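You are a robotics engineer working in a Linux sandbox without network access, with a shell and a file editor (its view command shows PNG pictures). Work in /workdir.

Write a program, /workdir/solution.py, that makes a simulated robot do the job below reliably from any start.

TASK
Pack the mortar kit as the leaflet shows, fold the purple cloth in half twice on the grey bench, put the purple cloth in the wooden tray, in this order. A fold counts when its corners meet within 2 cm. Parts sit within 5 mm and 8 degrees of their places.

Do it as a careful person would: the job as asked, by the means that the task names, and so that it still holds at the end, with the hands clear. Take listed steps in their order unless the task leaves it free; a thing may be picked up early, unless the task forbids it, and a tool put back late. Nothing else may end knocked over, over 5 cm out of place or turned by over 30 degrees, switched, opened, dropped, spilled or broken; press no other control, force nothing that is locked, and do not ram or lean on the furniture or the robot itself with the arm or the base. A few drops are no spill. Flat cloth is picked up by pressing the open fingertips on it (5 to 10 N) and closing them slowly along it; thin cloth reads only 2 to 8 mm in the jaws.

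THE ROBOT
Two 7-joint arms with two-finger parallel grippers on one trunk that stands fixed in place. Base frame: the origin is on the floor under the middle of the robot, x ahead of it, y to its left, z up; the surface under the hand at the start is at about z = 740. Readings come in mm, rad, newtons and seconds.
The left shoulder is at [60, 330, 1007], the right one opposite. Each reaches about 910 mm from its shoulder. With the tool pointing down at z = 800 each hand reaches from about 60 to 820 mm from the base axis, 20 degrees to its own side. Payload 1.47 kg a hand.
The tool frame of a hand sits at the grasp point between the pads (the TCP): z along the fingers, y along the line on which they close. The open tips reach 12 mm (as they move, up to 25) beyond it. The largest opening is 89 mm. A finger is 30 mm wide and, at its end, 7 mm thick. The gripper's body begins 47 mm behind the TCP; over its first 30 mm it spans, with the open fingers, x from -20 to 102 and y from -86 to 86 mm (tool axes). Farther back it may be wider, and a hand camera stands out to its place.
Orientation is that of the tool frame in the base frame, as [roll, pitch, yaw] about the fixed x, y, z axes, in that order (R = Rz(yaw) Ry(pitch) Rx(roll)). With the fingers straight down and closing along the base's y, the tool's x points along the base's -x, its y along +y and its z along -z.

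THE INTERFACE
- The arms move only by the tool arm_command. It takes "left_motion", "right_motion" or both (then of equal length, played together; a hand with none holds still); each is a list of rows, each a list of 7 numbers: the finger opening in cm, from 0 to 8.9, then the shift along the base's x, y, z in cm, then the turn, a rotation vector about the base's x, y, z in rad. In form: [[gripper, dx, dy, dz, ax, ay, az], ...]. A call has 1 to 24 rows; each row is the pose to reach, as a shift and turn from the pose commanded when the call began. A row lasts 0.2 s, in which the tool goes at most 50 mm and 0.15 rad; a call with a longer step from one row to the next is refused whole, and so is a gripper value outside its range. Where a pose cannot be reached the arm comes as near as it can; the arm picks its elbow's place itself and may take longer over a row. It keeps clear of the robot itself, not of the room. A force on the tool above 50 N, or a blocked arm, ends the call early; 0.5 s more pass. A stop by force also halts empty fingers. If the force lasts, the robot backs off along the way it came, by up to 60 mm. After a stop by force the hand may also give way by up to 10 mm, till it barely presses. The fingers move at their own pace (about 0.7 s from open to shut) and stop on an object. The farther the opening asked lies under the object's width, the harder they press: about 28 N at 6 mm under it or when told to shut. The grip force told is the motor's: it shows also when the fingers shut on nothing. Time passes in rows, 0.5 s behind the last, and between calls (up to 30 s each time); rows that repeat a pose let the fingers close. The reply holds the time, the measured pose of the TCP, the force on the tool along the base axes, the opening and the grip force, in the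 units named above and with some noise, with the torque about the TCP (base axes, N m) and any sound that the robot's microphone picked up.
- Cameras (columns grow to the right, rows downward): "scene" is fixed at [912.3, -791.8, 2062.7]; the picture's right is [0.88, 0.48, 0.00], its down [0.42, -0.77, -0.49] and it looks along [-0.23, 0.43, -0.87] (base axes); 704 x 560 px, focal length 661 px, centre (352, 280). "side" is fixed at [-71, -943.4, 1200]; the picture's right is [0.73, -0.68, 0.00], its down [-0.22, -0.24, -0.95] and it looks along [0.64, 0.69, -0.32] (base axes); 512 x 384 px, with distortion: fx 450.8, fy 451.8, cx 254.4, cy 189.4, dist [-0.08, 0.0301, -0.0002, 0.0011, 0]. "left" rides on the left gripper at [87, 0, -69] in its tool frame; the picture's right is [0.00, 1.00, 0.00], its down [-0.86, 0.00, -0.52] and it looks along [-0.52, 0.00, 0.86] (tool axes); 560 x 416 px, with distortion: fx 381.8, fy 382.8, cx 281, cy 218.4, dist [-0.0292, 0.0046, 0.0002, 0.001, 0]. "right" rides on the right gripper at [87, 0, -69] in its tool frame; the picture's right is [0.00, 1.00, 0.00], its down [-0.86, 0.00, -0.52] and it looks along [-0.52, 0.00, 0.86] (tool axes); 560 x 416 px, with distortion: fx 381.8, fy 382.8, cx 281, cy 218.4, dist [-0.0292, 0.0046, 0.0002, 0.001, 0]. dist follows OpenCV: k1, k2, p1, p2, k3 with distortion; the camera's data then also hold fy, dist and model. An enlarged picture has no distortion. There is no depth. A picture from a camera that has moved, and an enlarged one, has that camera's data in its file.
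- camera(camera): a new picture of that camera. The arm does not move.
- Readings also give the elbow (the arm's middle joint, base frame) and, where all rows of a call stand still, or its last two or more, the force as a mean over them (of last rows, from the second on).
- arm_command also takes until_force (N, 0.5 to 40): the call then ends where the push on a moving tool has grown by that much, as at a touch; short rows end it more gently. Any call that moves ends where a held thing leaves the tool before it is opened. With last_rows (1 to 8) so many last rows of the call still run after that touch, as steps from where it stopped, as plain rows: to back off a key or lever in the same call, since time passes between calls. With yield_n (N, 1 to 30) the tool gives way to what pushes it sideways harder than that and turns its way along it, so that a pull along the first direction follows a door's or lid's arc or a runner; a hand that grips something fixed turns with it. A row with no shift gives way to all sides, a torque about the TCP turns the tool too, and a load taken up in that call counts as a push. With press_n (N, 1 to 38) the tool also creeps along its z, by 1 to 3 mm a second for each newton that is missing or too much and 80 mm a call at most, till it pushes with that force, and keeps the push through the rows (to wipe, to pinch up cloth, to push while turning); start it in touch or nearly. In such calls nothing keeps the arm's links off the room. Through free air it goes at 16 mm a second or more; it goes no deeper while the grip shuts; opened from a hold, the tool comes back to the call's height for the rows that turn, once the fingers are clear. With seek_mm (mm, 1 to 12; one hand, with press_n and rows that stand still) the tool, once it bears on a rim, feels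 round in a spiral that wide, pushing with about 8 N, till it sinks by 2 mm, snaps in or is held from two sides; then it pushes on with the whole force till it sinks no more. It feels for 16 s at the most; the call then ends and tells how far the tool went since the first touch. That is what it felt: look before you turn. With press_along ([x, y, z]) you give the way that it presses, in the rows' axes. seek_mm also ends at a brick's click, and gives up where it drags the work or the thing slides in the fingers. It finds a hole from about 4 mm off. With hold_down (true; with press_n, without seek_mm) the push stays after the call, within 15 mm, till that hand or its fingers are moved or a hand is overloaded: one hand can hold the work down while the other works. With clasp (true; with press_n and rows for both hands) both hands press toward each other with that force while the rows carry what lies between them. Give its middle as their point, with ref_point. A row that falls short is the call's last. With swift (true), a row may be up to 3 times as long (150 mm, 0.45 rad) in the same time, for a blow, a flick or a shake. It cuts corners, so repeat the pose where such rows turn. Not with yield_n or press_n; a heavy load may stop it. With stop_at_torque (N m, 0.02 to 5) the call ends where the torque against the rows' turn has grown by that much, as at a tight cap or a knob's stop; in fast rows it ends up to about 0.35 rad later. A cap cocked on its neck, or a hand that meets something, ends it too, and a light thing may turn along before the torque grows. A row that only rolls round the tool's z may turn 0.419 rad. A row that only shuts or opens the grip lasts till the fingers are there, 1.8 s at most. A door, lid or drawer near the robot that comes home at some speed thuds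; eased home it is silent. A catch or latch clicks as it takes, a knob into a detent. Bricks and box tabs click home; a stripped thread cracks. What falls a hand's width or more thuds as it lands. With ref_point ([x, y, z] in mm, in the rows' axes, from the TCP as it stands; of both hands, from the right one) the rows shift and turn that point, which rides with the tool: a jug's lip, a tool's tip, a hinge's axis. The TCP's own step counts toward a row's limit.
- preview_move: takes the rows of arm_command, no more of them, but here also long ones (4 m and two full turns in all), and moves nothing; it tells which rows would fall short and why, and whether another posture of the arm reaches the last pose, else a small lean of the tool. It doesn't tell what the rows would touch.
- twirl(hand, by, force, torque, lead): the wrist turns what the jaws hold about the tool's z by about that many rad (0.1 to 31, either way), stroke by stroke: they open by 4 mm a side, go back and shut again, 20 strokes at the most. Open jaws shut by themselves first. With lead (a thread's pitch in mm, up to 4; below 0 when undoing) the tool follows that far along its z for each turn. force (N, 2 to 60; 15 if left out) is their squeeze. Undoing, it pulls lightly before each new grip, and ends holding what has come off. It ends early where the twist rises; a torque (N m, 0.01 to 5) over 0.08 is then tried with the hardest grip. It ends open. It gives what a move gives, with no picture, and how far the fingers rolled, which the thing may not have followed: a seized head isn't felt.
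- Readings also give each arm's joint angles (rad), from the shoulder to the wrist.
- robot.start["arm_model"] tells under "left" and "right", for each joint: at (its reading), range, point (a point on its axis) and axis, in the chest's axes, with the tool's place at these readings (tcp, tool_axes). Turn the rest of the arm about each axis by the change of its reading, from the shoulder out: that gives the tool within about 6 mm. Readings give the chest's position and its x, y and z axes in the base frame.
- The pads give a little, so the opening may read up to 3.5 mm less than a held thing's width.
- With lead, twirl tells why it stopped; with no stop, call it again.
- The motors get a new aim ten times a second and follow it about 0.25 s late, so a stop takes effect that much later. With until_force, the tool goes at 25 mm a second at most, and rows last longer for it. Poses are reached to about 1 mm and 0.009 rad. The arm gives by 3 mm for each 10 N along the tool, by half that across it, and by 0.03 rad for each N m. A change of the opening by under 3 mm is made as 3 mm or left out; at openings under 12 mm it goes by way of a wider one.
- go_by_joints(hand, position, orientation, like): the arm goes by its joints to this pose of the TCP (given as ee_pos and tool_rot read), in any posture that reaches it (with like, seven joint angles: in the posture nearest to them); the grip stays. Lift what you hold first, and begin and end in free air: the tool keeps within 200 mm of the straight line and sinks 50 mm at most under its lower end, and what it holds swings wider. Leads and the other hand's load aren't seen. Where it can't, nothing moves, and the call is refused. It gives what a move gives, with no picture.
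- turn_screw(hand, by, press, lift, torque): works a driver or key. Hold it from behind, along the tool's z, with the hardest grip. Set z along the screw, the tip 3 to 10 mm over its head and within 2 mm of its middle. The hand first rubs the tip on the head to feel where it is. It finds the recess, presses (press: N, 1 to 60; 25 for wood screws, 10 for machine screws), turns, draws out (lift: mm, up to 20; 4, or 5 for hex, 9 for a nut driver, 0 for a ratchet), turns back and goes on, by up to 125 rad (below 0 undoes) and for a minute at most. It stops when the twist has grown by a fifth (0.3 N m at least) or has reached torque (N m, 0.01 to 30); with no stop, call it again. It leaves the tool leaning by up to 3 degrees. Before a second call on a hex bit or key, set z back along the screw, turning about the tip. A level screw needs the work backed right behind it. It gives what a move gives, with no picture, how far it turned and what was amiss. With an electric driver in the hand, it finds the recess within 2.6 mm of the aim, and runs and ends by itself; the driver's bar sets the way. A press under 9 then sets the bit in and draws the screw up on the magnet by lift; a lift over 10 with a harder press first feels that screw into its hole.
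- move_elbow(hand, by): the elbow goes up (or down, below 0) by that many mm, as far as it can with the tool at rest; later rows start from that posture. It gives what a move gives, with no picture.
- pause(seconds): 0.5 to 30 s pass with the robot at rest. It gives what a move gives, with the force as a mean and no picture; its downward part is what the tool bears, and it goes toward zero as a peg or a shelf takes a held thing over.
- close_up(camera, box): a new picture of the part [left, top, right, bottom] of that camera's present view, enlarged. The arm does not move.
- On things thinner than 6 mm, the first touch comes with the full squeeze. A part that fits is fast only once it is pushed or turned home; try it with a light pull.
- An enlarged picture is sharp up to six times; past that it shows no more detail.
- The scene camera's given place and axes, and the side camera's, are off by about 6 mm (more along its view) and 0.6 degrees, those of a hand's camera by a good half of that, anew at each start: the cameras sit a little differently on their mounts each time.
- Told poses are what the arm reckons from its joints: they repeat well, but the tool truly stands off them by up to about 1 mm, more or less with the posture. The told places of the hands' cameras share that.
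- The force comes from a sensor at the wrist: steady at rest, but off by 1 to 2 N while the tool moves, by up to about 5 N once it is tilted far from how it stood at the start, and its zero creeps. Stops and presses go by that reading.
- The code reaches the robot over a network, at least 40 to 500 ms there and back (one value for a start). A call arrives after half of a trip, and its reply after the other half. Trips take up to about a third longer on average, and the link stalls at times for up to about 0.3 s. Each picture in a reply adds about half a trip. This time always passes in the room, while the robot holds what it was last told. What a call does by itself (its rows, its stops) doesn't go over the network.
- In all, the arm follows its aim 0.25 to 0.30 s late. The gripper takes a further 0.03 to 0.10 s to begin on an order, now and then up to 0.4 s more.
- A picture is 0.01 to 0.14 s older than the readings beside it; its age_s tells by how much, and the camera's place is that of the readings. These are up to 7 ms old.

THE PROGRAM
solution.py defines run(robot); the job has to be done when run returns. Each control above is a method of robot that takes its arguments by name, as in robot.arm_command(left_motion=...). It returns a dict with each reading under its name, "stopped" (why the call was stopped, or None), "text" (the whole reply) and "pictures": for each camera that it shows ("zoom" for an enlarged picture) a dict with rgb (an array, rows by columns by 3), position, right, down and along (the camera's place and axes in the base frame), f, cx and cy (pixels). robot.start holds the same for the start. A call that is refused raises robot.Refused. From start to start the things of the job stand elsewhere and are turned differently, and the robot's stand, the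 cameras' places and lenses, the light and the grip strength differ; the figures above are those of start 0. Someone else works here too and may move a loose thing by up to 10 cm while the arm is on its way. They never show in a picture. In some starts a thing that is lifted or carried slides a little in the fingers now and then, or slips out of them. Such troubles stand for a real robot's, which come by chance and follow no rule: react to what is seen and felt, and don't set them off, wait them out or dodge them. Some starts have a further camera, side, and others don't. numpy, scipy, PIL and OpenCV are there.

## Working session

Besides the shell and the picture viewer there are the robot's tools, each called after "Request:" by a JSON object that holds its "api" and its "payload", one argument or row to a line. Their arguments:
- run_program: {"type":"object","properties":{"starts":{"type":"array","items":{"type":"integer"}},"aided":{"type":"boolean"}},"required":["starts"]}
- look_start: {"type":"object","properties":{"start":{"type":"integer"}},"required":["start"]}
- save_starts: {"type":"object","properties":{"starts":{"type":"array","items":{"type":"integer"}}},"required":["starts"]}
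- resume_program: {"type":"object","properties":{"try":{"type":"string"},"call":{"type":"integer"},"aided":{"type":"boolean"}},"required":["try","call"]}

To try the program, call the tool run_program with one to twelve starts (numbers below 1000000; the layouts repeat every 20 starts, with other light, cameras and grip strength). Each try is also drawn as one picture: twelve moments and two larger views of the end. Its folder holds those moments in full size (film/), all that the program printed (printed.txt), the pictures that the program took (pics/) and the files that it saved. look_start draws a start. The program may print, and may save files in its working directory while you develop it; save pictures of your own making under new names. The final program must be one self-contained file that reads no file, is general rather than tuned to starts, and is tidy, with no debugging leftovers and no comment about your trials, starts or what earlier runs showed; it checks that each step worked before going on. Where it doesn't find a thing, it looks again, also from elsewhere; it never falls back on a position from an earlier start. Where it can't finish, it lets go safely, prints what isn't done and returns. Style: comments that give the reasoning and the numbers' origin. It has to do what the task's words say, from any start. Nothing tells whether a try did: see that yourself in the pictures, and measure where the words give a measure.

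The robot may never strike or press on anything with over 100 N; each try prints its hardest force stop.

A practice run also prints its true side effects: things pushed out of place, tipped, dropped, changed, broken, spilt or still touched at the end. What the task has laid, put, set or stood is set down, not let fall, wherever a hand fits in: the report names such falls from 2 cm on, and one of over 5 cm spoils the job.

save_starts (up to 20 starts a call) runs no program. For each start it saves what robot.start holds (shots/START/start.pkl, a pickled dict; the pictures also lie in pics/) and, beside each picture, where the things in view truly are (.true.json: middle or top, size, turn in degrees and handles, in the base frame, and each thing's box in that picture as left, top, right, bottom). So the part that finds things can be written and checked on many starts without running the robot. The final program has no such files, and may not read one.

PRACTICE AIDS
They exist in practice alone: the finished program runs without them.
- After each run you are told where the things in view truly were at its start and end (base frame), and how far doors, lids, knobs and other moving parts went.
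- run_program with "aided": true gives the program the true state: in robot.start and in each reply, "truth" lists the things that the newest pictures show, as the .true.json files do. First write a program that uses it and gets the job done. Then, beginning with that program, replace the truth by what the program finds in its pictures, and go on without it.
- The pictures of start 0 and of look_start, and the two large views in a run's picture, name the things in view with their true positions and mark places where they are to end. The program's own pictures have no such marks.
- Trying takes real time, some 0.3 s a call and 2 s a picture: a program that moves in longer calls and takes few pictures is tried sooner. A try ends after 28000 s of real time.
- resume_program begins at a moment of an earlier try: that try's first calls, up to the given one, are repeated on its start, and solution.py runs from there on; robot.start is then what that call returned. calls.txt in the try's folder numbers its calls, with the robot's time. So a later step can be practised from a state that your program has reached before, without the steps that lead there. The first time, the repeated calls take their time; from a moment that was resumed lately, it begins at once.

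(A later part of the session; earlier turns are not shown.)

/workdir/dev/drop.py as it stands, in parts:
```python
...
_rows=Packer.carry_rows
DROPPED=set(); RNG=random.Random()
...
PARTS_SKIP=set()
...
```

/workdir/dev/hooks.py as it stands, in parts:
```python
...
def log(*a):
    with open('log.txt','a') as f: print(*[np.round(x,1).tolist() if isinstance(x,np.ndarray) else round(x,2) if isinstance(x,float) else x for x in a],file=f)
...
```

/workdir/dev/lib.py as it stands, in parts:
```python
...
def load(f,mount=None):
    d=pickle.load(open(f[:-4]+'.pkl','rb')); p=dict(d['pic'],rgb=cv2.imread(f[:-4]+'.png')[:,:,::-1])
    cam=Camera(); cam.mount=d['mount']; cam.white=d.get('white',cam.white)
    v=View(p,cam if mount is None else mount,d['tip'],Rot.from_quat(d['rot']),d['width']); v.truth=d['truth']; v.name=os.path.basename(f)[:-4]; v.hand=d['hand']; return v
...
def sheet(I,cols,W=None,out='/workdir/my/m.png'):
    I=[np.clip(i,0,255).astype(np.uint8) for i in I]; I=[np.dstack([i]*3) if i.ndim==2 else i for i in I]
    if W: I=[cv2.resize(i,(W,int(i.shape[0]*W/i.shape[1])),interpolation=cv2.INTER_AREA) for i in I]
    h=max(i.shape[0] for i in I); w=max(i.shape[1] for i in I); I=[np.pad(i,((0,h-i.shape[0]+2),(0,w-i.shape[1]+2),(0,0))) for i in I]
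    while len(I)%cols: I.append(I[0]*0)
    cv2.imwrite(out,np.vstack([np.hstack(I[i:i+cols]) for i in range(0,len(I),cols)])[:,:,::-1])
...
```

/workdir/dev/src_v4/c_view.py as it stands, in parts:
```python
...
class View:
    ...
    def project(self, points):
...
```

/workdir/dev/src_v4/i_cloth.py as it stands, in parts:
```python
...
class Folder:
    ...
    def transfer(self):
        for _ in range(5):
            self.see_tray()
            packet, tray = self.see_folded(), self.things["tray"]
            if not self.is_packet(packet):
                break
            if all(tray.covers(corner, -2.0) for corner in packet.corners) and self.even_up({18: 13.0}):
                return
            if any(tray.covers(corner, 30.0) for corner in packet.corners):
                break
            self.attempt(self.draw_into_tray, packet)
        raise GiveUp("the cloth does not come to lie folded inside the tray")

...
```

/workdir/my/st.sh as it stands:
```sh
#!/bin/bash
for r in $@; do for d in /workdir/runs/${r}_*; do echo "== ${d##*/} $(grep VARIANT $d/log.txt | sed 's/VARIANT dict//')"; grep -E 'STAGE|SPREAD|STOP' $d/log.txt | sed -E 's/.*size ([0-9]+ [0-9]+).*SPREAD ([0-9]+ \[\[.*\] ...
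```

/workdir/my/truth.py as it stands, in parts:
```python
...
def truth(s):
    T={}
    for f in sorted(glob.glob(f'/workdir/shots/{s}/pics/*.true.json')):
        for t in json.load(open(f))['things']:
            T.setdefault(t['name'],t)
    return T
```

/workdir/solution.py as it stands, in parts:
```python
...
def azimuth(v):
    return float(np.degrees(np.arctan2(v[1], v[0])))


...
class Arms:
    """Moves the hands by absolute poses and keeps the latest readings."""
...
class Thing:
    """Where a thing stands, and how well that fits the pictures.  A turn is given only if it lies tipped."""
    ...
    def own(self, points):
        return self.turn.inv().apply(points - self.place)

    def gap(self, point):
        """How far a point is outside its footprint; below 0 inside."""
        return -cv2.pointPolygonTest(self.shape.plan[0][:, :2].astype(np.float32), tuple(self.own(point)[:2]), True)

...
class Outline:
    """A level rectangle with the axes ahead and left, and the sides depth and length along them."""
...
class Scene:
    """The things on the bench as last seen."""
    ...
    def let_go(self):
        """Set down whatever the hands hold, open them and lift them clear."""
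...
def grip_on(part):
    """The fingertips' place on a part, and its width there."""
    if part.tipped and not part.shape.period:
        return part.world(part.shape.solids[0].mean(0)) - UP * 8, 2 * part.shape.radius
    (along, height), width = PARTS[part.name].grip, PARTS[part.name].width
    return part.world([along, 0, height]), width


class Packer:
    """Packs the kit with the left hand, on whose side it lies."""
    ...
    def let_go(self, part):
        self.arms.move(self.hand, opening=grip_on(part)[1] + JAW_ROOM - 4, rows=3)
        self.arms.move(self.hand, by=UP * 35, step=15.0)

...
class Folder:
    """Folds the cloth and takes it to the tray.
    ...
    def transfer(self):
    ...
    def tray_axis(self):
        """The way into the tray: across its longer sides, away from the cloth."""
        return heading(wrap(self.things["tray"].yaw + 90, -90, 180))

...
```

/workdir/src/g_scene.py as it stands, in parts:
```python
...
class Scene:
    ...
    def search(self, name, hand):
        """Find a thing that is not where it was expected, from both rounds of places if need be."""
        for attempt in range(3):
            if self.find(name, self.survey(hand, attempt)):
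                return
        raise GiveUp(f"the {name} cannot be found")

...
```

```bash
cd /workdir && cat > my/t4.py <<'E'
exec(open('/workdir/dev/lib.py').read())
I=[]
for run in sys.argv[1:]:
    fs=sorted(glob.glob(f'/workdir/runs/{run}/v*_even_up.png')); fs2=sorted(glob.glob(f'/workdir/runs/{run}/v*_see.png')+glob.glob(f'/workdir/runs/{run}/v*_<listcomp>.png'))
    for f in (fs[-2],fs2[-1],fs[-1]):
        v=load(f); im=np.clip(v.rgb*1.3,0,255).astype(np.uint8).copy()
        for k,p in enumerate(v.project(np.array(v.truth['purple cloth']['own_corners']))): cv2.circle(im,tuple(p.round().astype(int)),2,[(255,0,0),(0,255,0),(0,0,255),(255,255,0)][k],-1)
        I.append(im)
sheet(I,3)
E
python my/t4.py 086_start196 086_start193
```

```text
(no output)
```

View /workdir/my/m.png

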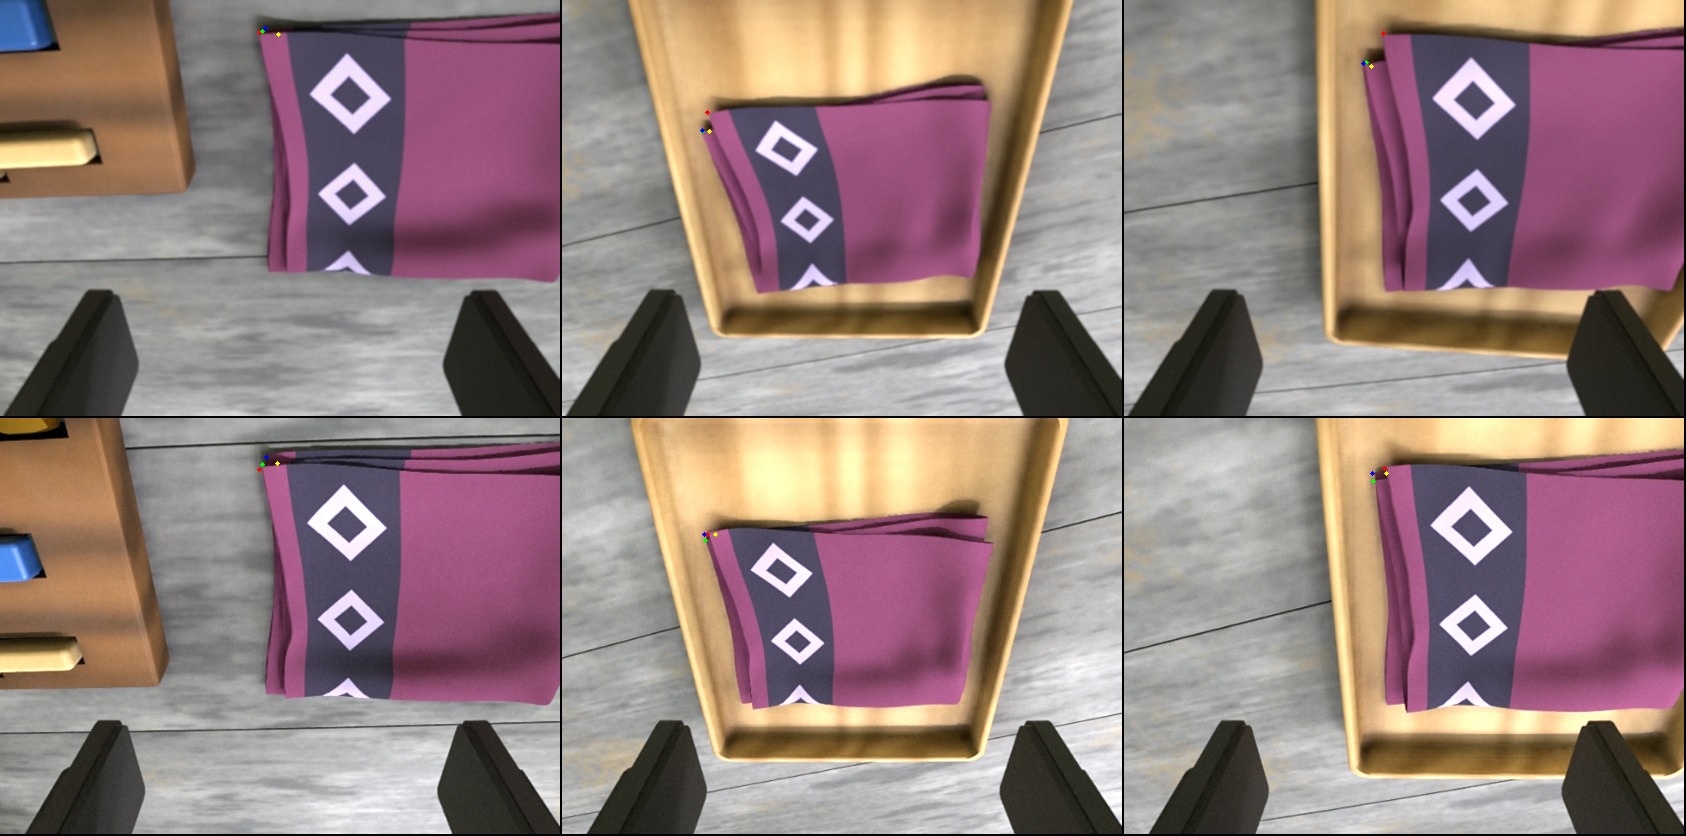

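```bash
cd /workdir && ls runs/082_start152 | head; python - <<'E'
import glob,re
for d in sorted(glob.glob('/workdir/runs/0[4-9]*_start*')):
    n=int(d.split('/')[-1][:3])
    if n not in (46,65,76,80,81,86): continue
    try: L=open(d+'/log.txt').read().splitlines()
    except: continue
    k=[i for i,l in enumerate(L) if re.match(r'\d+ nip',l)]
    if not k: continue
    k=k[-1]; S=lambda l:re.search(r'SPREAD (\d+) (\[\[.*?\]\])',l)
    b=[S(l) for l in L[:k] if S(l)]; a=[S(l) for l in L[k:] if S(l)]
    if not a: continue
    w=L[k].split()[2]
    if float(w)<9 or int(a[-1][1])>=15: print(d[-12:],'w',w,'bench',b[-1][2].replace(' ',''),'tray',a[0][1],a[0][2].replace(' ',''),'final',a[-1][1],a[-1][2].replace(' ','') if len(a)>1 else '')
E
```

```text
calls.txt
film
film.png
pics
printed.txt
solution.py
/046_start52 w 11.3 bench [[6,10,9],[6,8,6],[2,5,2]] tray 16 [[12,2,11],[5,5,6],[1,6,2]] final 16 
/046_start53 w 3.9 bench [[1,2,10],[-1,8,7],[3,5,2]] tray 12 [[-1,6,10],[-3,9,7],[1,9,1]] final 12 
/046_start54 w 10.4 bench [[7,7,10],[5,7,6],[2,5,2]] tray 18 [[15,2,10],[5,7,6],[0,7,2]] final 18 
/046_start57 w 6.6 bench [[-2,5,11],[-1,7,5],[3,6,2]] tray 14 [[0,4,13],[-2,7,5],[-2,12,2]] final 14 
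/046_start59 w 6.0 bench [[3,9,10],[2,9,5],[3,5,2]] tray 15 [[8,4,12],[0,12,6],[0,10,2]] final 15 
/046_start61 w 3.1 bench [[-2,7,11],[-1,8,8],[2,5,2]] tray 23 [[11,-14,11],[6,-10,6],[2,5,1]] final 19 [[7,-4,17],[3,-7,8],[1,3,0]]
/046_start64 w 11.2 bench [[-2,15,9],[0,11,3],[2,5,2]] tray 16 [[-1,13,9],[-2,11,5],[0,7,2]] final 16 
065_start107 w 2.0 bench [[-93,-135,4],[-4,-14,14],[3,3,2]] tray 170 [[-92,-141,4],[-9,-11,21],[1,2,8]] final 170 
/065_start54 w 7.6 bench [[0,6,10],[1,5,4],[2,4,2]] tray 10 [[3,2,10],[-2,4,6],[0,6,2]] final 10 
/065_start56 w 11.1 bench [[-2,12,10],[-2,11,6],[2,6,2]] tray 16 [[-2,12,11],[-4,11,7],[0,7,2]] final 16 
/065_start57 w 4.3 bench [[-3,6,10],[-2,8,6],[2,5,2]] tray 19 [[5,-11,9],[2,-9,6],[0,6,2]] final 19 
/065_start59 w 11.2 bench [[-3,14,10],[-1,10,3],[2,4,2]] tray 16 [[0,13,9],[-3,12,5],[-1,7,2]] final 16 
076_start103 w 11.2 bench [[-2,12,10],[0,8,3],[3,4,2]] tray 16 [[0,11,11],[-2,9,4],[0,7,2]] final 16 
076_start112 w 4.9 bench [[0,6,11],[0,5,5],[3,5,2]] tray 20 [[8,-15,11],[-1,-9,6],[-1,3,12]] final 16 [[7,-8,12],[0,-8,5],[1,0,13]]
/076_start55 w 3.2 bench [[0,5,12],[-1,6,6],[3,5,2]] tray 18 [[7,-10,12],[-4,-2,5],[2,5,2]] final 14 [[6,-2,12],[-4,-2,4],[3,4,2]]
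/076_start57 w 5.1 bench [[-1,4,12],[0,4,5],[3,5,2]] tray 20 [[6,-15,12],[2,-12,6],[1,2,12]] final 14 [[5,-6,11],[2,-9,5],[2,0,9]]
080_start124 w 7.2 bench [[-4,8,12],[-3,4,4],[4,5,2]] tray 13 [[-1,-2,12],[-8,2,7],[1,6,2]] final 13 
080_start128 w 6.4 bench [[0,9,10],[1,6,4],[3,5,2]] tray 12 [[3,4,11],[-2,6,7],[1,8,2]] final 12 
081_start140 w 7.2 bench [[-3,9,13],[-1,6,3],[3,5,2]] tray 14 [[2,3,13],[-3,5,6],[-1,11,2]] final 14 
081_start143 w 8.4 bench [[-1,8,11],[-1,8,5],[2,5,2]] tray 14 [[7,-6,11],[2,-4,6],[1,3,2]] final 14 
081_start145 w 3.1 bench [[-1,6,11],[-1,4,3],[3,5,2]] tray 14 [[0,-7,11],[-4,-3,5],[1,4,2]] final 14 
081_start149 w 7.1 bench [[-5,7,13],[-3,8,5],[3,5,2]] tray 18 [[4,-10,13],[-4,-2,5],[3,4,2]] final 11 [[2,-1,11],[-4,-1,4],[2,4,2]]
081_start151 w 7.2 bench [[-5,8,13],[-1,5,3],[4,5,2]] tray 15 [[1,7,13],[-1,5,3],[1,8,2]] final 15 
086_start191 w 7.6 bench [[-2,8,12],[-2,6,3],[4,5,2]] tray 13 [[1,4,12],[-3,3,4],[1,8,2]] final 13 
086_start192 w 4.0 bench [[-1,7,11],[2,5,3],[3,6,2]] tray 14 [[-3,8,11],[-4,8,4],[-2,10,2]] final 14 
086_start193 w 11.2 bench [[-1,8,13],[0,7,3],[3,5,2]] tray 15 [[4,0,14],[-2,6,5],[0,6,2]] final 15 
086_start196 w 3.2 bench [[2,8,10],[2,7,5],[3,6,2]] tray 20 [[15,-7,11],[3,1,7],[1,3,2]] final 20 
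086_start200 w 7.2 bench [[2,7,10],[1,7,4],[3,5,2]] tray 11 [[0,4,10],[-3,6,5],[0,8,1]] final 11 
```

```bash
cd /workdir && python - <<'E'
import glob,re,numpy as np
B=[];T=[];F=[]
for d in sorted(glob.glob('/workdir/runs/0[4-9]*_start*')):
    n=int(d.split('/')[-1][:3])
    if n not in (76,80,81,86): continue
    L=open(d+'/log.txt').read().splitlines()
    k=[i for i,l in enumerate(L) if re.match(r'\d+ nip',l)][-1]; S=lambda l:re.search(r'SPREAD (\d+) (\[\[.*?\]\])',l)
    b=[eval(S(l)[2]) for l in L[:k] if S(l)]; a=[eval(S(l)[2]) for l in L[k:] if S(l)]
    B.append(b[-1]+[[0,0,0]]);T.append(a[0]+[[0,0,0]]);F.append(a[-1]+[[0,0,0]])
B,T,F=map(lambda x:np.array(x,float),(B,T,F))
np.set_printoptions(precision=1,suppress=True)
sp=lambda X:np.linalg.norm(X[:,:,None]-X[:,None],axis=-1).max((1,2))
for n,X in (('bench',B),('tray',T),('final',F)): print(n,len(X),X.mean(0)[:3].tolist().__repr__()[:0],X.mean(0)[:3].ravel(),X.std(0)[:3].ravel(),np.sort(sp(X))[-6:])
for dx in (0,-1,-2,-3,-4):
    for dy in (0,2):
        G=F.copy(); G[:,:2,0]+=dx; G[:,:2,1]+=dy; H=B.copy(); H[:,:2,0]+=dx; H[:,:2,1]+=dy
        print(dx,dy,'final mean',sp(G).mean().round(1),np.sort(sp(G))[-5:],'bench',sp(H).mean().round(1),np.sort(sp(H))[-3:])
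E
```

```text
bench 48  [-2.2  8.7 11.2 -0.8  6.8  3.7  3.   4.9  2. ] [2.1 2.  1.  1.5 1.5 1.  0.5 0.5 0. ] [16.1 16.3 16.7 17.1 17.5 18.5]
tray 48  [ 1.8  1.4 11.3 -2.3  3.5  5.4  0.9  5.9  2.4] [3.5 5.6 1.2 1.9 4.  1.2 0.9 1.6 2. ] [15.6 17.8 18.7 19.9 20.1 20.2]
final 48  [ 1.7  2.1 11.3 -2.3  3.6  5.3  0.9  5.8  2.4] [3.4 4.2 1.2 2.  3.7 1.2 0.9 1.9 1.9] [14.6 14.6 14.8 15.6 16.  19.9]
0 0 final mean 12.8 [14.6 14.8 15.6 16.  19.9] bench 14.7 [17.1 17.5 18.5]
0 2 final mean 13.2 [15.3 15.7 15.8 17.  19.3] bench 15.9 [18.4 19.  19.6]
-1 0 final mean 12.7 [14.7 14.8 15.6 15.6 19.1] bench 14.8 [17.5 17.7 19.1]
-1 2 final mean 13.1 [15.6 15.8 15.9 17.1 18.5] bench 16.1 [18.7 19.3 20.2]
-2 0 final mean 12.7 [15.  15.1 15.3 15.7 18.4] bench 15.1 [17.8 18.1 19.7]
-2 2 final mean 13.2 [15.8 16.  16.1 17.1 17.7] bench 16.3 [19.  19.5 20.8]
-3 0 final mean 12.8 [15.  15.3 15.6 15.8 17.7] bench 15.4 [18.2 18.4 20.4]
-3 2 final mean 13.2 [16.  16.4 16.5 17.  17.3] bench 16.6 [19.4 19.9 21.5]
-4 0 final mean 12.9 [15.3 15.6 16.1 16.2 17.1] bench 15.8 [18.7 18.8 21.1]
-4 2 final mean 13.4 [16.3 16.4 16.7 17.  17.5] bench 16.9 [19.8 20.2 22.1]
```

```bash
cd /workdir && python - <<'E'
import glob,re,numpy as np
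R=[]
for d in sorted(glob.glob('/workdir/runs/0[4-9]*_start*')):
    n=int(d.split('/')[-1][:3])
    if n not in (76,80,81,86): continue
    L=open(d+'/log.txt').read().splitlines()
    k=[i for i,l in enumerate(L) if re.match(r'\d+ nip',l)][-1]; S=lambda l:re.search(r'SPREAD (\d+) (\[\[.*?\]\])',l)
    a=[S(l) for l in L[k:] if S(l)]; e=[float(l.split()[-1]) for l in L[k:] if 'hem_ends 18' in l]
    R.append((e[0],d[-8:],a[0][1],a[0][2].replace(' ',''),a[-1][1],e[-1]))
for r in sorted(R)[::-1][:14]: print(*r)
R=[]
for d in sorted(glob.glob('/workdir/runs/0[4-9]*_start*')):
    n=int(d.split('/')[-1][:3])
    if n not in (76,80,81,86): continue
    L=open(d+'/log.txt').read().splitlines()
    k=[i for i,l in enumerate(L) if re.match(r'\d+ nip',l)][-1]; S=lambda l:re.search(r'SPREAD (\d+) (\[\[.*?\]\])',l)
    b=[S(l) for l in L[:k] if S(l)]; a=[S(l) for l in L[k:] if S(l)]
    R.append((int(b[-1][1]),d[-8:],b[0][2].replace(' ',''),b[-1][2].replace(' ',''),'draw' if any('draw_flap' in l for l in L[:k]) else '',a[-1][2].replace(' ','')))
for r in sorted(R)[::-1][:7]: print(*r)
E
```

```text
21.0 start112 20 [[8,-15,11],[-1,-9,6],[-1,3,12]] 16 11.0
20.5 _start57 20 [[6,-15,12],[2,-12,6],[1,2,12]] 14 9.5
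14.5 _start55 18 [[7,-10,12],[-4,-2,5],[2,5,2]] 14 7.0
14.0 start149 18 [[4,-10,13],[-4,-2,5],[3,4,2]] 11 6.0
12.0 start145 14 [[0,-7,11],[-4,-3,5],[1,4,2]] 14 12.0
11.5 start196 20 [[15,-7,11],[3,1,7],[1,3,2]] 20 11.5
11.0 start143 14 [[7,-6,11],[2,-4,6],[1,3,2]] 14 11.0
8.5 start124 13 [[-1,-2,12],[-8,2,7],[1,6,2]] 13 8.5
8.0 start140 14 [[2,3,13],[-3,5,6],[-1,11,2]] 14 8.0
6.0 start114 13 [[4,-1,12],[-3,3,6],[1,5,2]] 13 6.0
5.5 start200 11 [[0,4,10],[-3,6,5],[0,8,1]] 11 5.5
5.5 start193 15 [[4,0,14],[-2,6,5],[0,6,2]] 15 5.5
5.5 start135 14 [[3,0,14],[-1,5,6],[0,6,2]] 14 5.5
5.0 start141 13 [[4,2,12],[-5,8,7],[0,8,2]] 13 5.0
18 _start61 [[-11,10,11],[-4,6,3],[2,5,2]] [[-11,10,11],[-4,6,3],[2,5,2]]  [[1,3,11],[-5,5,6],[1,6,2]]
17 start146 [[-4,13,11],[-2,8,3],[3,5,2]] [[-4,13,11],[-2,8,3],[3,5,2]]  [[-2,7,11],[-4,6,4],[2,7,2]]
17 start135 [[-5,10,13],[-2,9,5],[2,6,2]] [[-5,10,13],[-2,9,5],[2,6,2]]  [[3,0,14],[-1,5,6],[0,6,2]]
17 start131 [[-3,13,10],[-1,8,3],[3,5,2]] [[-3,13,10],[-1,8,3],[3,5,2]]  [[-1,5,11],[-1,2,3],[2,6,2]]
16 start190 [[-3,9,13],[0,9,6],[4,5,2]] [[-3,9,13],[0,9,6],[4,5,2]]  [[2,1,13],[-2,5,7],[1,5,2]]
16 start151 [[-5,8,13],[-1,5,3],[4,5,2]] [[-5,8,13],[-1,5,3],[4,5,2]]  [[1,7,13],[-1,5,3],[1,8,2]]
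16 start149 [[-5,7,13],[-3,8,5],[3,5,2]] [[-5,7,13],[-3,8,5],[3,5,2]]  [[2,-1,11],[-4,-1,4],[2,4,2]]
```

```bash
cd /workdir && sed -i 's/self.even_up({18: 13.0})/self.even_up({18: 10.0})/' src/i_cloth.py && cat src/*.py dev/hooks.py dev/chooks.py > solution.py && python -m py_compile solution.py
```

```text
(no output)
```

Request:
{"api": "run_program", "payload": {
  "starts": [196,145,143,112],
  "aided": true
}}

```text
start 196: the program ran to its end; ended at 520 s after 249 calls; force stops 0; side effects: none; picture: runs/087_start196/film.png
truly, at the start (base frame, mm): brass mortar middle [458.0, 472.0, 762.0], turned -68.0 degrees; cup sieve middle [437.0, 280.0, 754.0], turned 90.0 degrees; knobbed cover middle [346.0, 174.0, 754.0], turned 167.0 degrees; brass pestle middle [378.0, 336.0, 751.0], turned 83.0 degrees; small brush middle [292.0, 335.0, 747.0], turned 119.0 degrees; powder scoop middle [369.0, 0.0, 748.0], turned -2.0 degrees; purple cloth middle [578.0, -48.0, 741.0], its own corners [[411.0, -216.0, 741.0], [692.0, -248.0, 741.0], [738.0, 113.0, 741.0], [457.0, 144.0, 741.0]], 100% lying open; grey bench top [620.0, -50.0, 740.0], turned -90.0 degrees; wipe tray top [618.0, -420.0, 745.0], turned -105.0 degrees; kit board middle [587.0, 278.0, 754.0], turned -90.0 degrees; wooden tray middle [618.0, -420.0, 755.0], turned -105.0 degrees
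truly, at the end (base frame, mm): brass mortar middle [636.0, 344.0, 774.0], turned -68.0 degrees; cup sieve middle [637.0, 345.0, 797.0], turned 15.0 degrees; knobbed cover middle [637.0, 344.0, 818.0], turned 167.0 degrees; brass pestle middle [640.0, 240.0, 770.0], turned -89.0 degrees; small brush middle [579.0, 270.0, 770.0], turned -90.0 degrees; powder scoop middle [525.0, 260.0, 771.0], turned -89.0 degrees; purple cloth middle [622.0, -419.0, 750.0], its own corners [[710.0, -352.0, 757.0], [707.0, -351.0, 751.0], [711.0, -352.0, 748.0], [708.0, -358.0, 746.0]], 27% lying open; grey bench top [620.0, -50.0, 740.0], turned -90.0 degrees; wipe tray top [618.0, -420.0, 745.0], turned -105.0 degrees; wooden tray middle [618.0, -420.0, 755.0], turned -105.0 degrees; kit board middle [587.0, 277.0, 754.0], turned -90.0 degrees
The job is done.

start 145: the program ran to its end; ended at 505 s after 239 calls; force stops 0; side effects: none; picture: runs/087_start145/film.png
truly, at the start (base frame, mm): brass mortar middle [502.0, 554.0, 762.0], turned 138.0 degrees; cup sieve middle [370.0, 390.0, 754.0], turned 82.0 degrees; knobbed cover middle [381.0, 518.0, 754.0], turned -54.0 degrees; brass pestle middle [275.0, 330.0, 751.0], turned -92.0 degrees; small brush middle [412.0, 248.0, 747.0], turned -106.0 degrees; powder scoop middle [337.0, 135.0, 748.0], turned 90.0 degrees; purple cloth middle [591.0, 18.0, 741.0], its own corners [[435.0, -160.0, 741.0], [718.0, -174.0, 741.0], [741.0, 189.0, 741.0], [458.0, 202.0, 741.0]], 100% lying open; grey bench top [620.0, 0.0, 740.0], turned -90.0 degrees; wipe tray top [550.0, -375.0, 745.0], turned -71.0 degrees; kit board middle [587.0, 328.0, 754.0], turned -90.0 degrees; kit leaflet middle [804.0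, 410.0, 873.0], turned -85.0 degrees; wooden tray middle [550.0, -375.0, 755.0], turned -71.0 degrees
truly, at the end (base frame, mm): brass mortar middle [636.0, 394.0, 774.0], turned 138.0 degrees; cup sieve middle [636.0, 394.0, 797.0], turned 82.0 degrees; knobbed cover middle [637.0, 395.0, 818.0], turned -54.0 degrees; brass pestle middle [640.0, 289.0, 770.0], turned 90.0 degrees; small brush middle [578.0, 320.0, 770.0], turned -90.0 degrees; powder scoop middle [524.0, 311.0, 771.0], turned -90.0 degrees; purple cloth middle [548.0, -376.0, 750.0], its own corners [[583.0, -272.0, 757.0], [578.0, -272.0, 752.0], [581.0, -270.0, 748.0], [582.0, -275.0, 746.0]], 27% lying open; grey bench top [620.0, 0.0, 740.0], turned -90.0 degrees; wipe tray top [550.0, -375.0, 745.0], turned -71.0 degrees; wooden tray middle [550.0, -375.0, 755.0], turned -71.0 degrees; kit board middle [587.0, 328.0, 754.0], turned -90.0 degrees; kit leaflet middle [804.0, 410.0, 873.0], turned -85.0 degrees
The job is done.

start 143: the program ran to its end; ended at 558 s after 245 calls; force stops 0; side effects: none; picture: runs/087_start143/film.png
truly, at the start (base frame, mm): brass mortar middle [375.0, 322.0, 762.0], turned 92.0 degrees; cup sieve middle [344.0, 179.0, 754.0], turned 82.0 degrees; knobbed cover middle [440.0, 198.0, 754.0], turned 95.0 degrees; brass pestle middle [414.0, 492.0, 751.0], turned 23.0 degrees; small brush middle [299.0, 288.0, 747.0], turned -96.0 degrees; powder scoop middle [352.0, -54.0, 748.0], turned 166.0 degrees; purple cloth middle [565.0, -69.0, 741.0], its own corners [[407.0, -245.0, 741.0], [689.0, -263.0, 741.0], [717.0, 100.0, 741.0], [434.0, 117.0, 741.0]], 100% lying open; grey bench top [620.0, -50.0, 740.0], turned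 -90.0 degrees; wipe tray top [592.0, -435.0, 745.0], turned -105.0 degrees; kit board middle [587.0, 278.0, 754.0], turned -90.0 degrees; wooden tray middle [592.0, -435.0, 755.0], turned -105.0 degrees
truly, at the end (base frame, mm): brass mortar middle [636.0, 344.0, 774.0], turned 92.0 degrees; cup sieve middle [637.0, 345.0, 797.0], turned 82.0 degrees; knobbed cover middle [636.0, 345.0, 818.0], turned 95.0 degrees; brass pestle middle [640.0, 238.0, 770.0], turned -90.0 degrees; small brush middle [578.0, 269.0, 770.0], turned -91.0 degrees; powder scoop middle [524.0, 260.0, 771.0], turned -90.0 degrees; purple cloth middle [586.0, -436.0, 750.0], its own corners [[672.0, -368.0, 757.0], [670.0, -370.0, 749.0], [674.0, -367.0, 748.0], [671.0, -375.0, 746.0]], 27% lying open; grey bench top [620.0, -50.0, 740.0], turned -90.0 degrees; wipe tray top [592.0, -435.0, 745.0], turned -105.0 degrees; wooden tray middle [592.0, -435.0, 755.0], turned -105.0 degrees; kit board middle [587.0, 278.0, 754.0], turned -90.0 degrees
The job is done.

start 112: the program ran to its end; ended at 618 s after 258 calls; force stops 0; side effects: none; picture: runs/087_start112/film.png
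truly, at the start (base frame, mm): brass mortar middle [585.0, 513.0, 762.0], turned 56.0 degrees; cup sieve middle [554.0, 341.0, 754.0], turned 91.0 degrees; knobbed cover middle [540.0, 223.0, 754.0], turned 62.0 degrees; brass pestle middle [431.0, 375.0, 751.0], turned -65.0 degrees; small brush middle [423.0, 216.0, 747.0], turned 9.0 degrees; powder scoop middle [458.0, 86.0, 748.0], turned -91.0 degrees; purple cloth middle [676.0, -19.0, 741.0], its own corners [[524.0, -201.0, 741.0], [807.0, -208.0, 741.0], [822.0, 155.0, 741.0], [539.0, 162.0, 741.0]], 100% lying open; grey bench top [720.0, 0.0, 740.0], turned -90.0 degrees; wipe tray top [681.0, -400.0, 745.0], turned -93.0 degrees; kit board middle [687.0, 328.0, 754.0], turned -90.0 degrees
truly, at the end (base frame, mm): brass mortar middle [737.0, 394.0, 774.0], turned 56.0 degrees; cup sieve middle [737.0, 395.0, 797.0], turned 15.0 degrees; knobbed cover middle [737.0, 394.0, 818.0], turned 62.0 degrees; brass pestle middle [740.0, 289.0, 770.0], turned -90.0 degrees; small brush middle [678.0, 319.0, 770.0], turned -90.0 degrees; powder scoop middle [625.0, 309.0, 771.0], turned -90.0 degrees; purple cloth middle [684.0, -400.0, 750.0], its own corners [[761.0, -317.0, 755.0], [752.0, -314.0, 752.0], [752.0, -314.0, 748.0], [751.0, -320.0, 746.0]], 28% lying open; grey bench top [720.0, 0.0, 740.0], turned -90.0 degrees; wipe tray top [681.0, -400.0, 745.0], turned -93.0 degrees; wooden tray middle [681.0, -400.0, 755.0], turned -93.0 degrees; kit board middle [687.0, 328.0, 754.0], turned -90.0 degrees
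The job is done.
```

```bash
cd /workdir && for s in 196 145 143 112; do grep -E " nip |draw_flap" runs/087_start$s/log.txt | cut -c1-14 | tr '\n' ' '; grep SPREAD runs/087_start$s/log.txt | sed 's/.*SPREAD//; s/err.*//' | tr -d ' ' | tr '\n' ' '; echo; done; awk '$2>485 && $2<497' runs/086_start196/calls.txt; cat dev/h1.py | head -30
```

```text
480 nip 11.2 [ 16[[-3,11,11],[-1,8,3],[3,5,2]] 16[[-3,11,11],[-1,8,3],[3,5,2]] 13[[0,6,11],[-3,6,5],[1,7,2]] 
466 nip 10.8 [ 15[[-2,10,11],[-1,7,3],[3,6,2]] 15[[-2,10,11],[-1,7,3],[3,6,2]] 11[[2,3,11],[-3,4,6],[1,5,2]] 
471 draw_flap  515 nip 6.4 [- 14[[-4,6,12],[-2,5,4],[3,6,2]] 14[[-4,9,10],[-1,5,3],[3,5,2]] 14[[-4,9,10],[-1,5,3],[3,5,2]] 13[[-1,7,11],[-2,5,3],[1,9,2]] 
574 nip 11.8 [ 14[[1,12,8],[2,7,3],[3,5,2]] 14[[1,12,8],[2,7,3],[3,5,2]] 14[[10,4,9],[1,6,6],[1,6,2]] 
231 485.5 s arm_command
232 487.0 s arm_command
233 488.5 s arm_command
234 490.1 s arm_command
235 491.4 s arm_command
236 493.4 s arm_command
237 493.6 s camera
238 496.4 s arm_command
239 496.5 s camera
def runs_of(v,packet,z,back):
    s=np.arange(-110,15,0.5)
    P=at_height(packet.corners[2],z)+s[:,None,None]*packet.left-(back+np.arange(-3,4))[None,:,None]*packet.ahead
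    rgb=cv2.remap(v.rgb,v.project(P).astype(np.float32),None,cv2.INTER_LINEAR).mean(1)
    return s[np.flatnonzero(np.diff(purple(*tint(rgb)).astype(int)))]+.25
def run(robot):
    V=pop(dict(run='037_start44',W=28,d=12,F=5,back=30,lean=0,n=1,out=6))
    f=resumed(robot,V['run']); arms=f.arms; hand='right'; tray=f.things['tray']
    f.scene.cloth=Outline(tray.place,azimuth(f.tray_axis())+90,141,182)
    packet=f.see_folded(BENCH+8)
    for k in range(V['n']):
        c=packet.corners[2]
        arms.go({hand:pose(at_height(c-packet.ahead*60-packet.left*15,BENCH+110),packet.yaw,89)})
        v=arms.look(hand,'hem'); e=runs_of(v,packet,BENCH+10,V['back']); log('edges',e)
        edge=c-packet.ahead*V['back']+packet.left*(e[1]+13)
        W,d=V['W'],V['d']; p=edge+packet.left*(V['out']-W/2); lean=packet.left*V['lean']
        for h in (70,22): arms.go({hand:pose(at_height(p,BENCH+h),packet.yaw,W,lean)},rows=3)
        arms.touch(hand,24); start=arms.now(hand)
        end=start.copy(); end[:3]+=packet.left*d/2; end[6]=W-d
        arms.play({hand:np.r_[[start]*3,np.linspace(start,end,5),[end]*2]},press_n=V['F'])
        log('w',arms.width(hand),arms.tip(hand),arms.state['right_force']); probe(f,'shut',packet)
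        arms.move(hand,by=UP*40,step=10)
        probe(f,'up',packet)
    f.see_folded(BENCH+8)
```

```bash
cd /workdir && cat > dev/r1.py <<'E'
# practice only: resume in the tray
def run(robot):
    import glob
    scene=Scene(Arms(robot)); f=Folder(scene)
    d=pickle.load(open(sorted(glob.glob('/workdir/runs/086_start196/v*_see_tray.pkl'))[-1],'rb'))
    scene.arms.camera['right'].mount=d['mount']; scene.arms.camera['right'].white=d['white']
    scene.arms.opening['right']=24.0
    scene.things['tray']=Thing('tray',np.array([618.,-420,740]),-15.0)
    f.depth,f.length=283.,363.
    scene.cloth=Outline(scene.things['tray'].place,azimuth(f.tray_axis())+90,141,182)
    f.transfer(); scene.let_go()
E
cat src/*.py dev/hooks.py dev/chooks.py dev/r1.py > solution.py; grep -n "def resumed" -A12 dev/*.py | head -20
```

```text
dev/cloth_only.py:28:def resumed(robot,run):
dev/cloth_only.py-29-    import glob
dev/cloth_only.py-30-    scene=Scene(Arms(robot)); arms=scene.arms
dev/cloth_only.py-31-    for f in sorted(glob.glob(f'/workdir/runs/{run}/v*.pkl')):
dev/cloth_only.py-32-        d=pickle.load(open(f,'rb')); arms.camera[d['hand']].mount=d['mount']; arms.camera[d['hand']].white=d['white']
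dev/cloth_only.py-33-        if d['t']<=robot.start['t']+1: TRUTH.update(d['truth'])
dev/cloth_only.py-34-    for n,m in NAMES.items():
dev/cloth_only.py-35-        T=TRUTH[m]; scene.things[n]=Thing(n,at_height(T['centre'],T['foot_top_z'][0]),T['yaw']+(90 if n=='tray' else 0))
dev/cloth_only.py-36-    for h in SHOULDER: arms.opening[h]=arms.width(h) if robot.start[h+'_grasp_force']<5 else 0
dev/cloth_only.py-37-    scene.front=scene.things['board'].place[0]-300
dev/cloth_only.py-38-    scene.cloth=Outline(np.array(TRUTH['purple cloth']['centre']),0,141,363)
dev/cloth_only.py-39-    f=Folder(scene); f.depth,f.length=282,362
dev/cloth_only.py-40-    return f
```

Request:
{"api": "resume_program", "payload": {
  "try": "086_start196",
  "call": 235,
  "aided": true
}}

```text
start 196: the program ran to its end; ended at 516 s after 17 calls; force stops 0; side effects: none; picture: runs/088_start196/film.png
truly, at the start (base frame, mm): brass mortar middle [458.0, 472.0, 762.0], turned -68.0 degrees; cup sieve middle [437.0, 280.0, 754.0], turned 90.0 degrees; knobbed cover middle [346.0, 174.0, 754.0], turned 167.0 degrees; brass pestle middle [378.0, 336.0, 751.0], turned 83.0 degrees; small brush middle [292.0, 335.0, 747.0], turned 119.0 degrees; powder scoop middle [369.0, 0.0, 748.0], turned -2.0 degrees; purple cloth middle [578.0, -48.0, 741.0], its own corners [[411.0, -216.0, 741.0], [692.0, -248.0, 741.0], [738.0, 113.0, 741.0], [457.0, 144.0, 741.0]], 100% lying open; grey bench top [620.0, -50.0, 740.0], turned -90.0 degrees; wipe tray top [618.0, -420.0, 745.0], turned -105.0 degrees; kit board middle [587.0, 278.0, 754.0], turned -90.0 degrees; wooden tray middle [618.0, -420.0, 755.0], turned -105.0 degrees
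truly, at the end (base frame, mm): brass mortar middle [638.0, 343.0, 774.0], turned -68.0 degrees; cup sieve middle [637.0, 344.0, 797.0], turned 31.0 degrees; knobbed cover middle [637.0, 344.0, 818.0], turned 167.0 degrees; brass pestle middle [640.0, 240.0, 770.0], turned -90.0 degrees; small brush middle [579.0, 270.0, 770.0], turned -91.0 degrees; powder scoop middle [526.0, 260.0, 771.0], turned -90.0 degrees; purple cloth middle [608.0, -418.0, 750.0], its own corners [[691.0, -342.0, 756.0], [681.0, -336.0, 751.0], [680.0, -335.0, 748.0], [678.0, -338.0, 746.0]], 27% lying open; grey bench top [620.0, -50.0, 740.0], turned -90.0 degrees; wipe tray top [618.0, -420.0, 745.0], turned -105.0 degrees; wooden tray middle [618.0, -420.0, 755.0], turned -105.0 degrees; kit board middle [587.0, 278.0, 754.0], turned -90.0 degrees
```

```bash
cd /workdir; cat > dev/drop2.py <<'E'
# practice only: round parts alone, let go at the board's edge
PARTS_SKIP.update({'pestle','brush','scoop'}); DROPPED.add('mortar')
def rows_dropping(self,part,offset,goal):
    rows=_rows(self,part,offset,goal)
    if part.name in DROPPED: return rows
    DROPPED.add(part.name)
    board=self.things['board']
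    fine=[r for a,b in zip(rows,rows[1:]) for r in np.linspace(a,b,5)[1:]]
    want=RNG.uniform(2,20)
    i=next(i for i,r in enumerate(fine) if board.gap(r[:3])<want)//4+1
    rows=[r.copy() for r in rows[:i+3]]
    for r in rows[i:]: r[6]=grip_on(part)[1]+7
    log('DROP',part.name,'at',board.own(rows[i][:3]))
    return rows
Packer.carry_rows=rows_dropping
E
cat src/*.py dev/hooks.py dev/drop.py dev/drop2.py > solution.py; python -m py_compile solution.py
```

```text
(no output)
```

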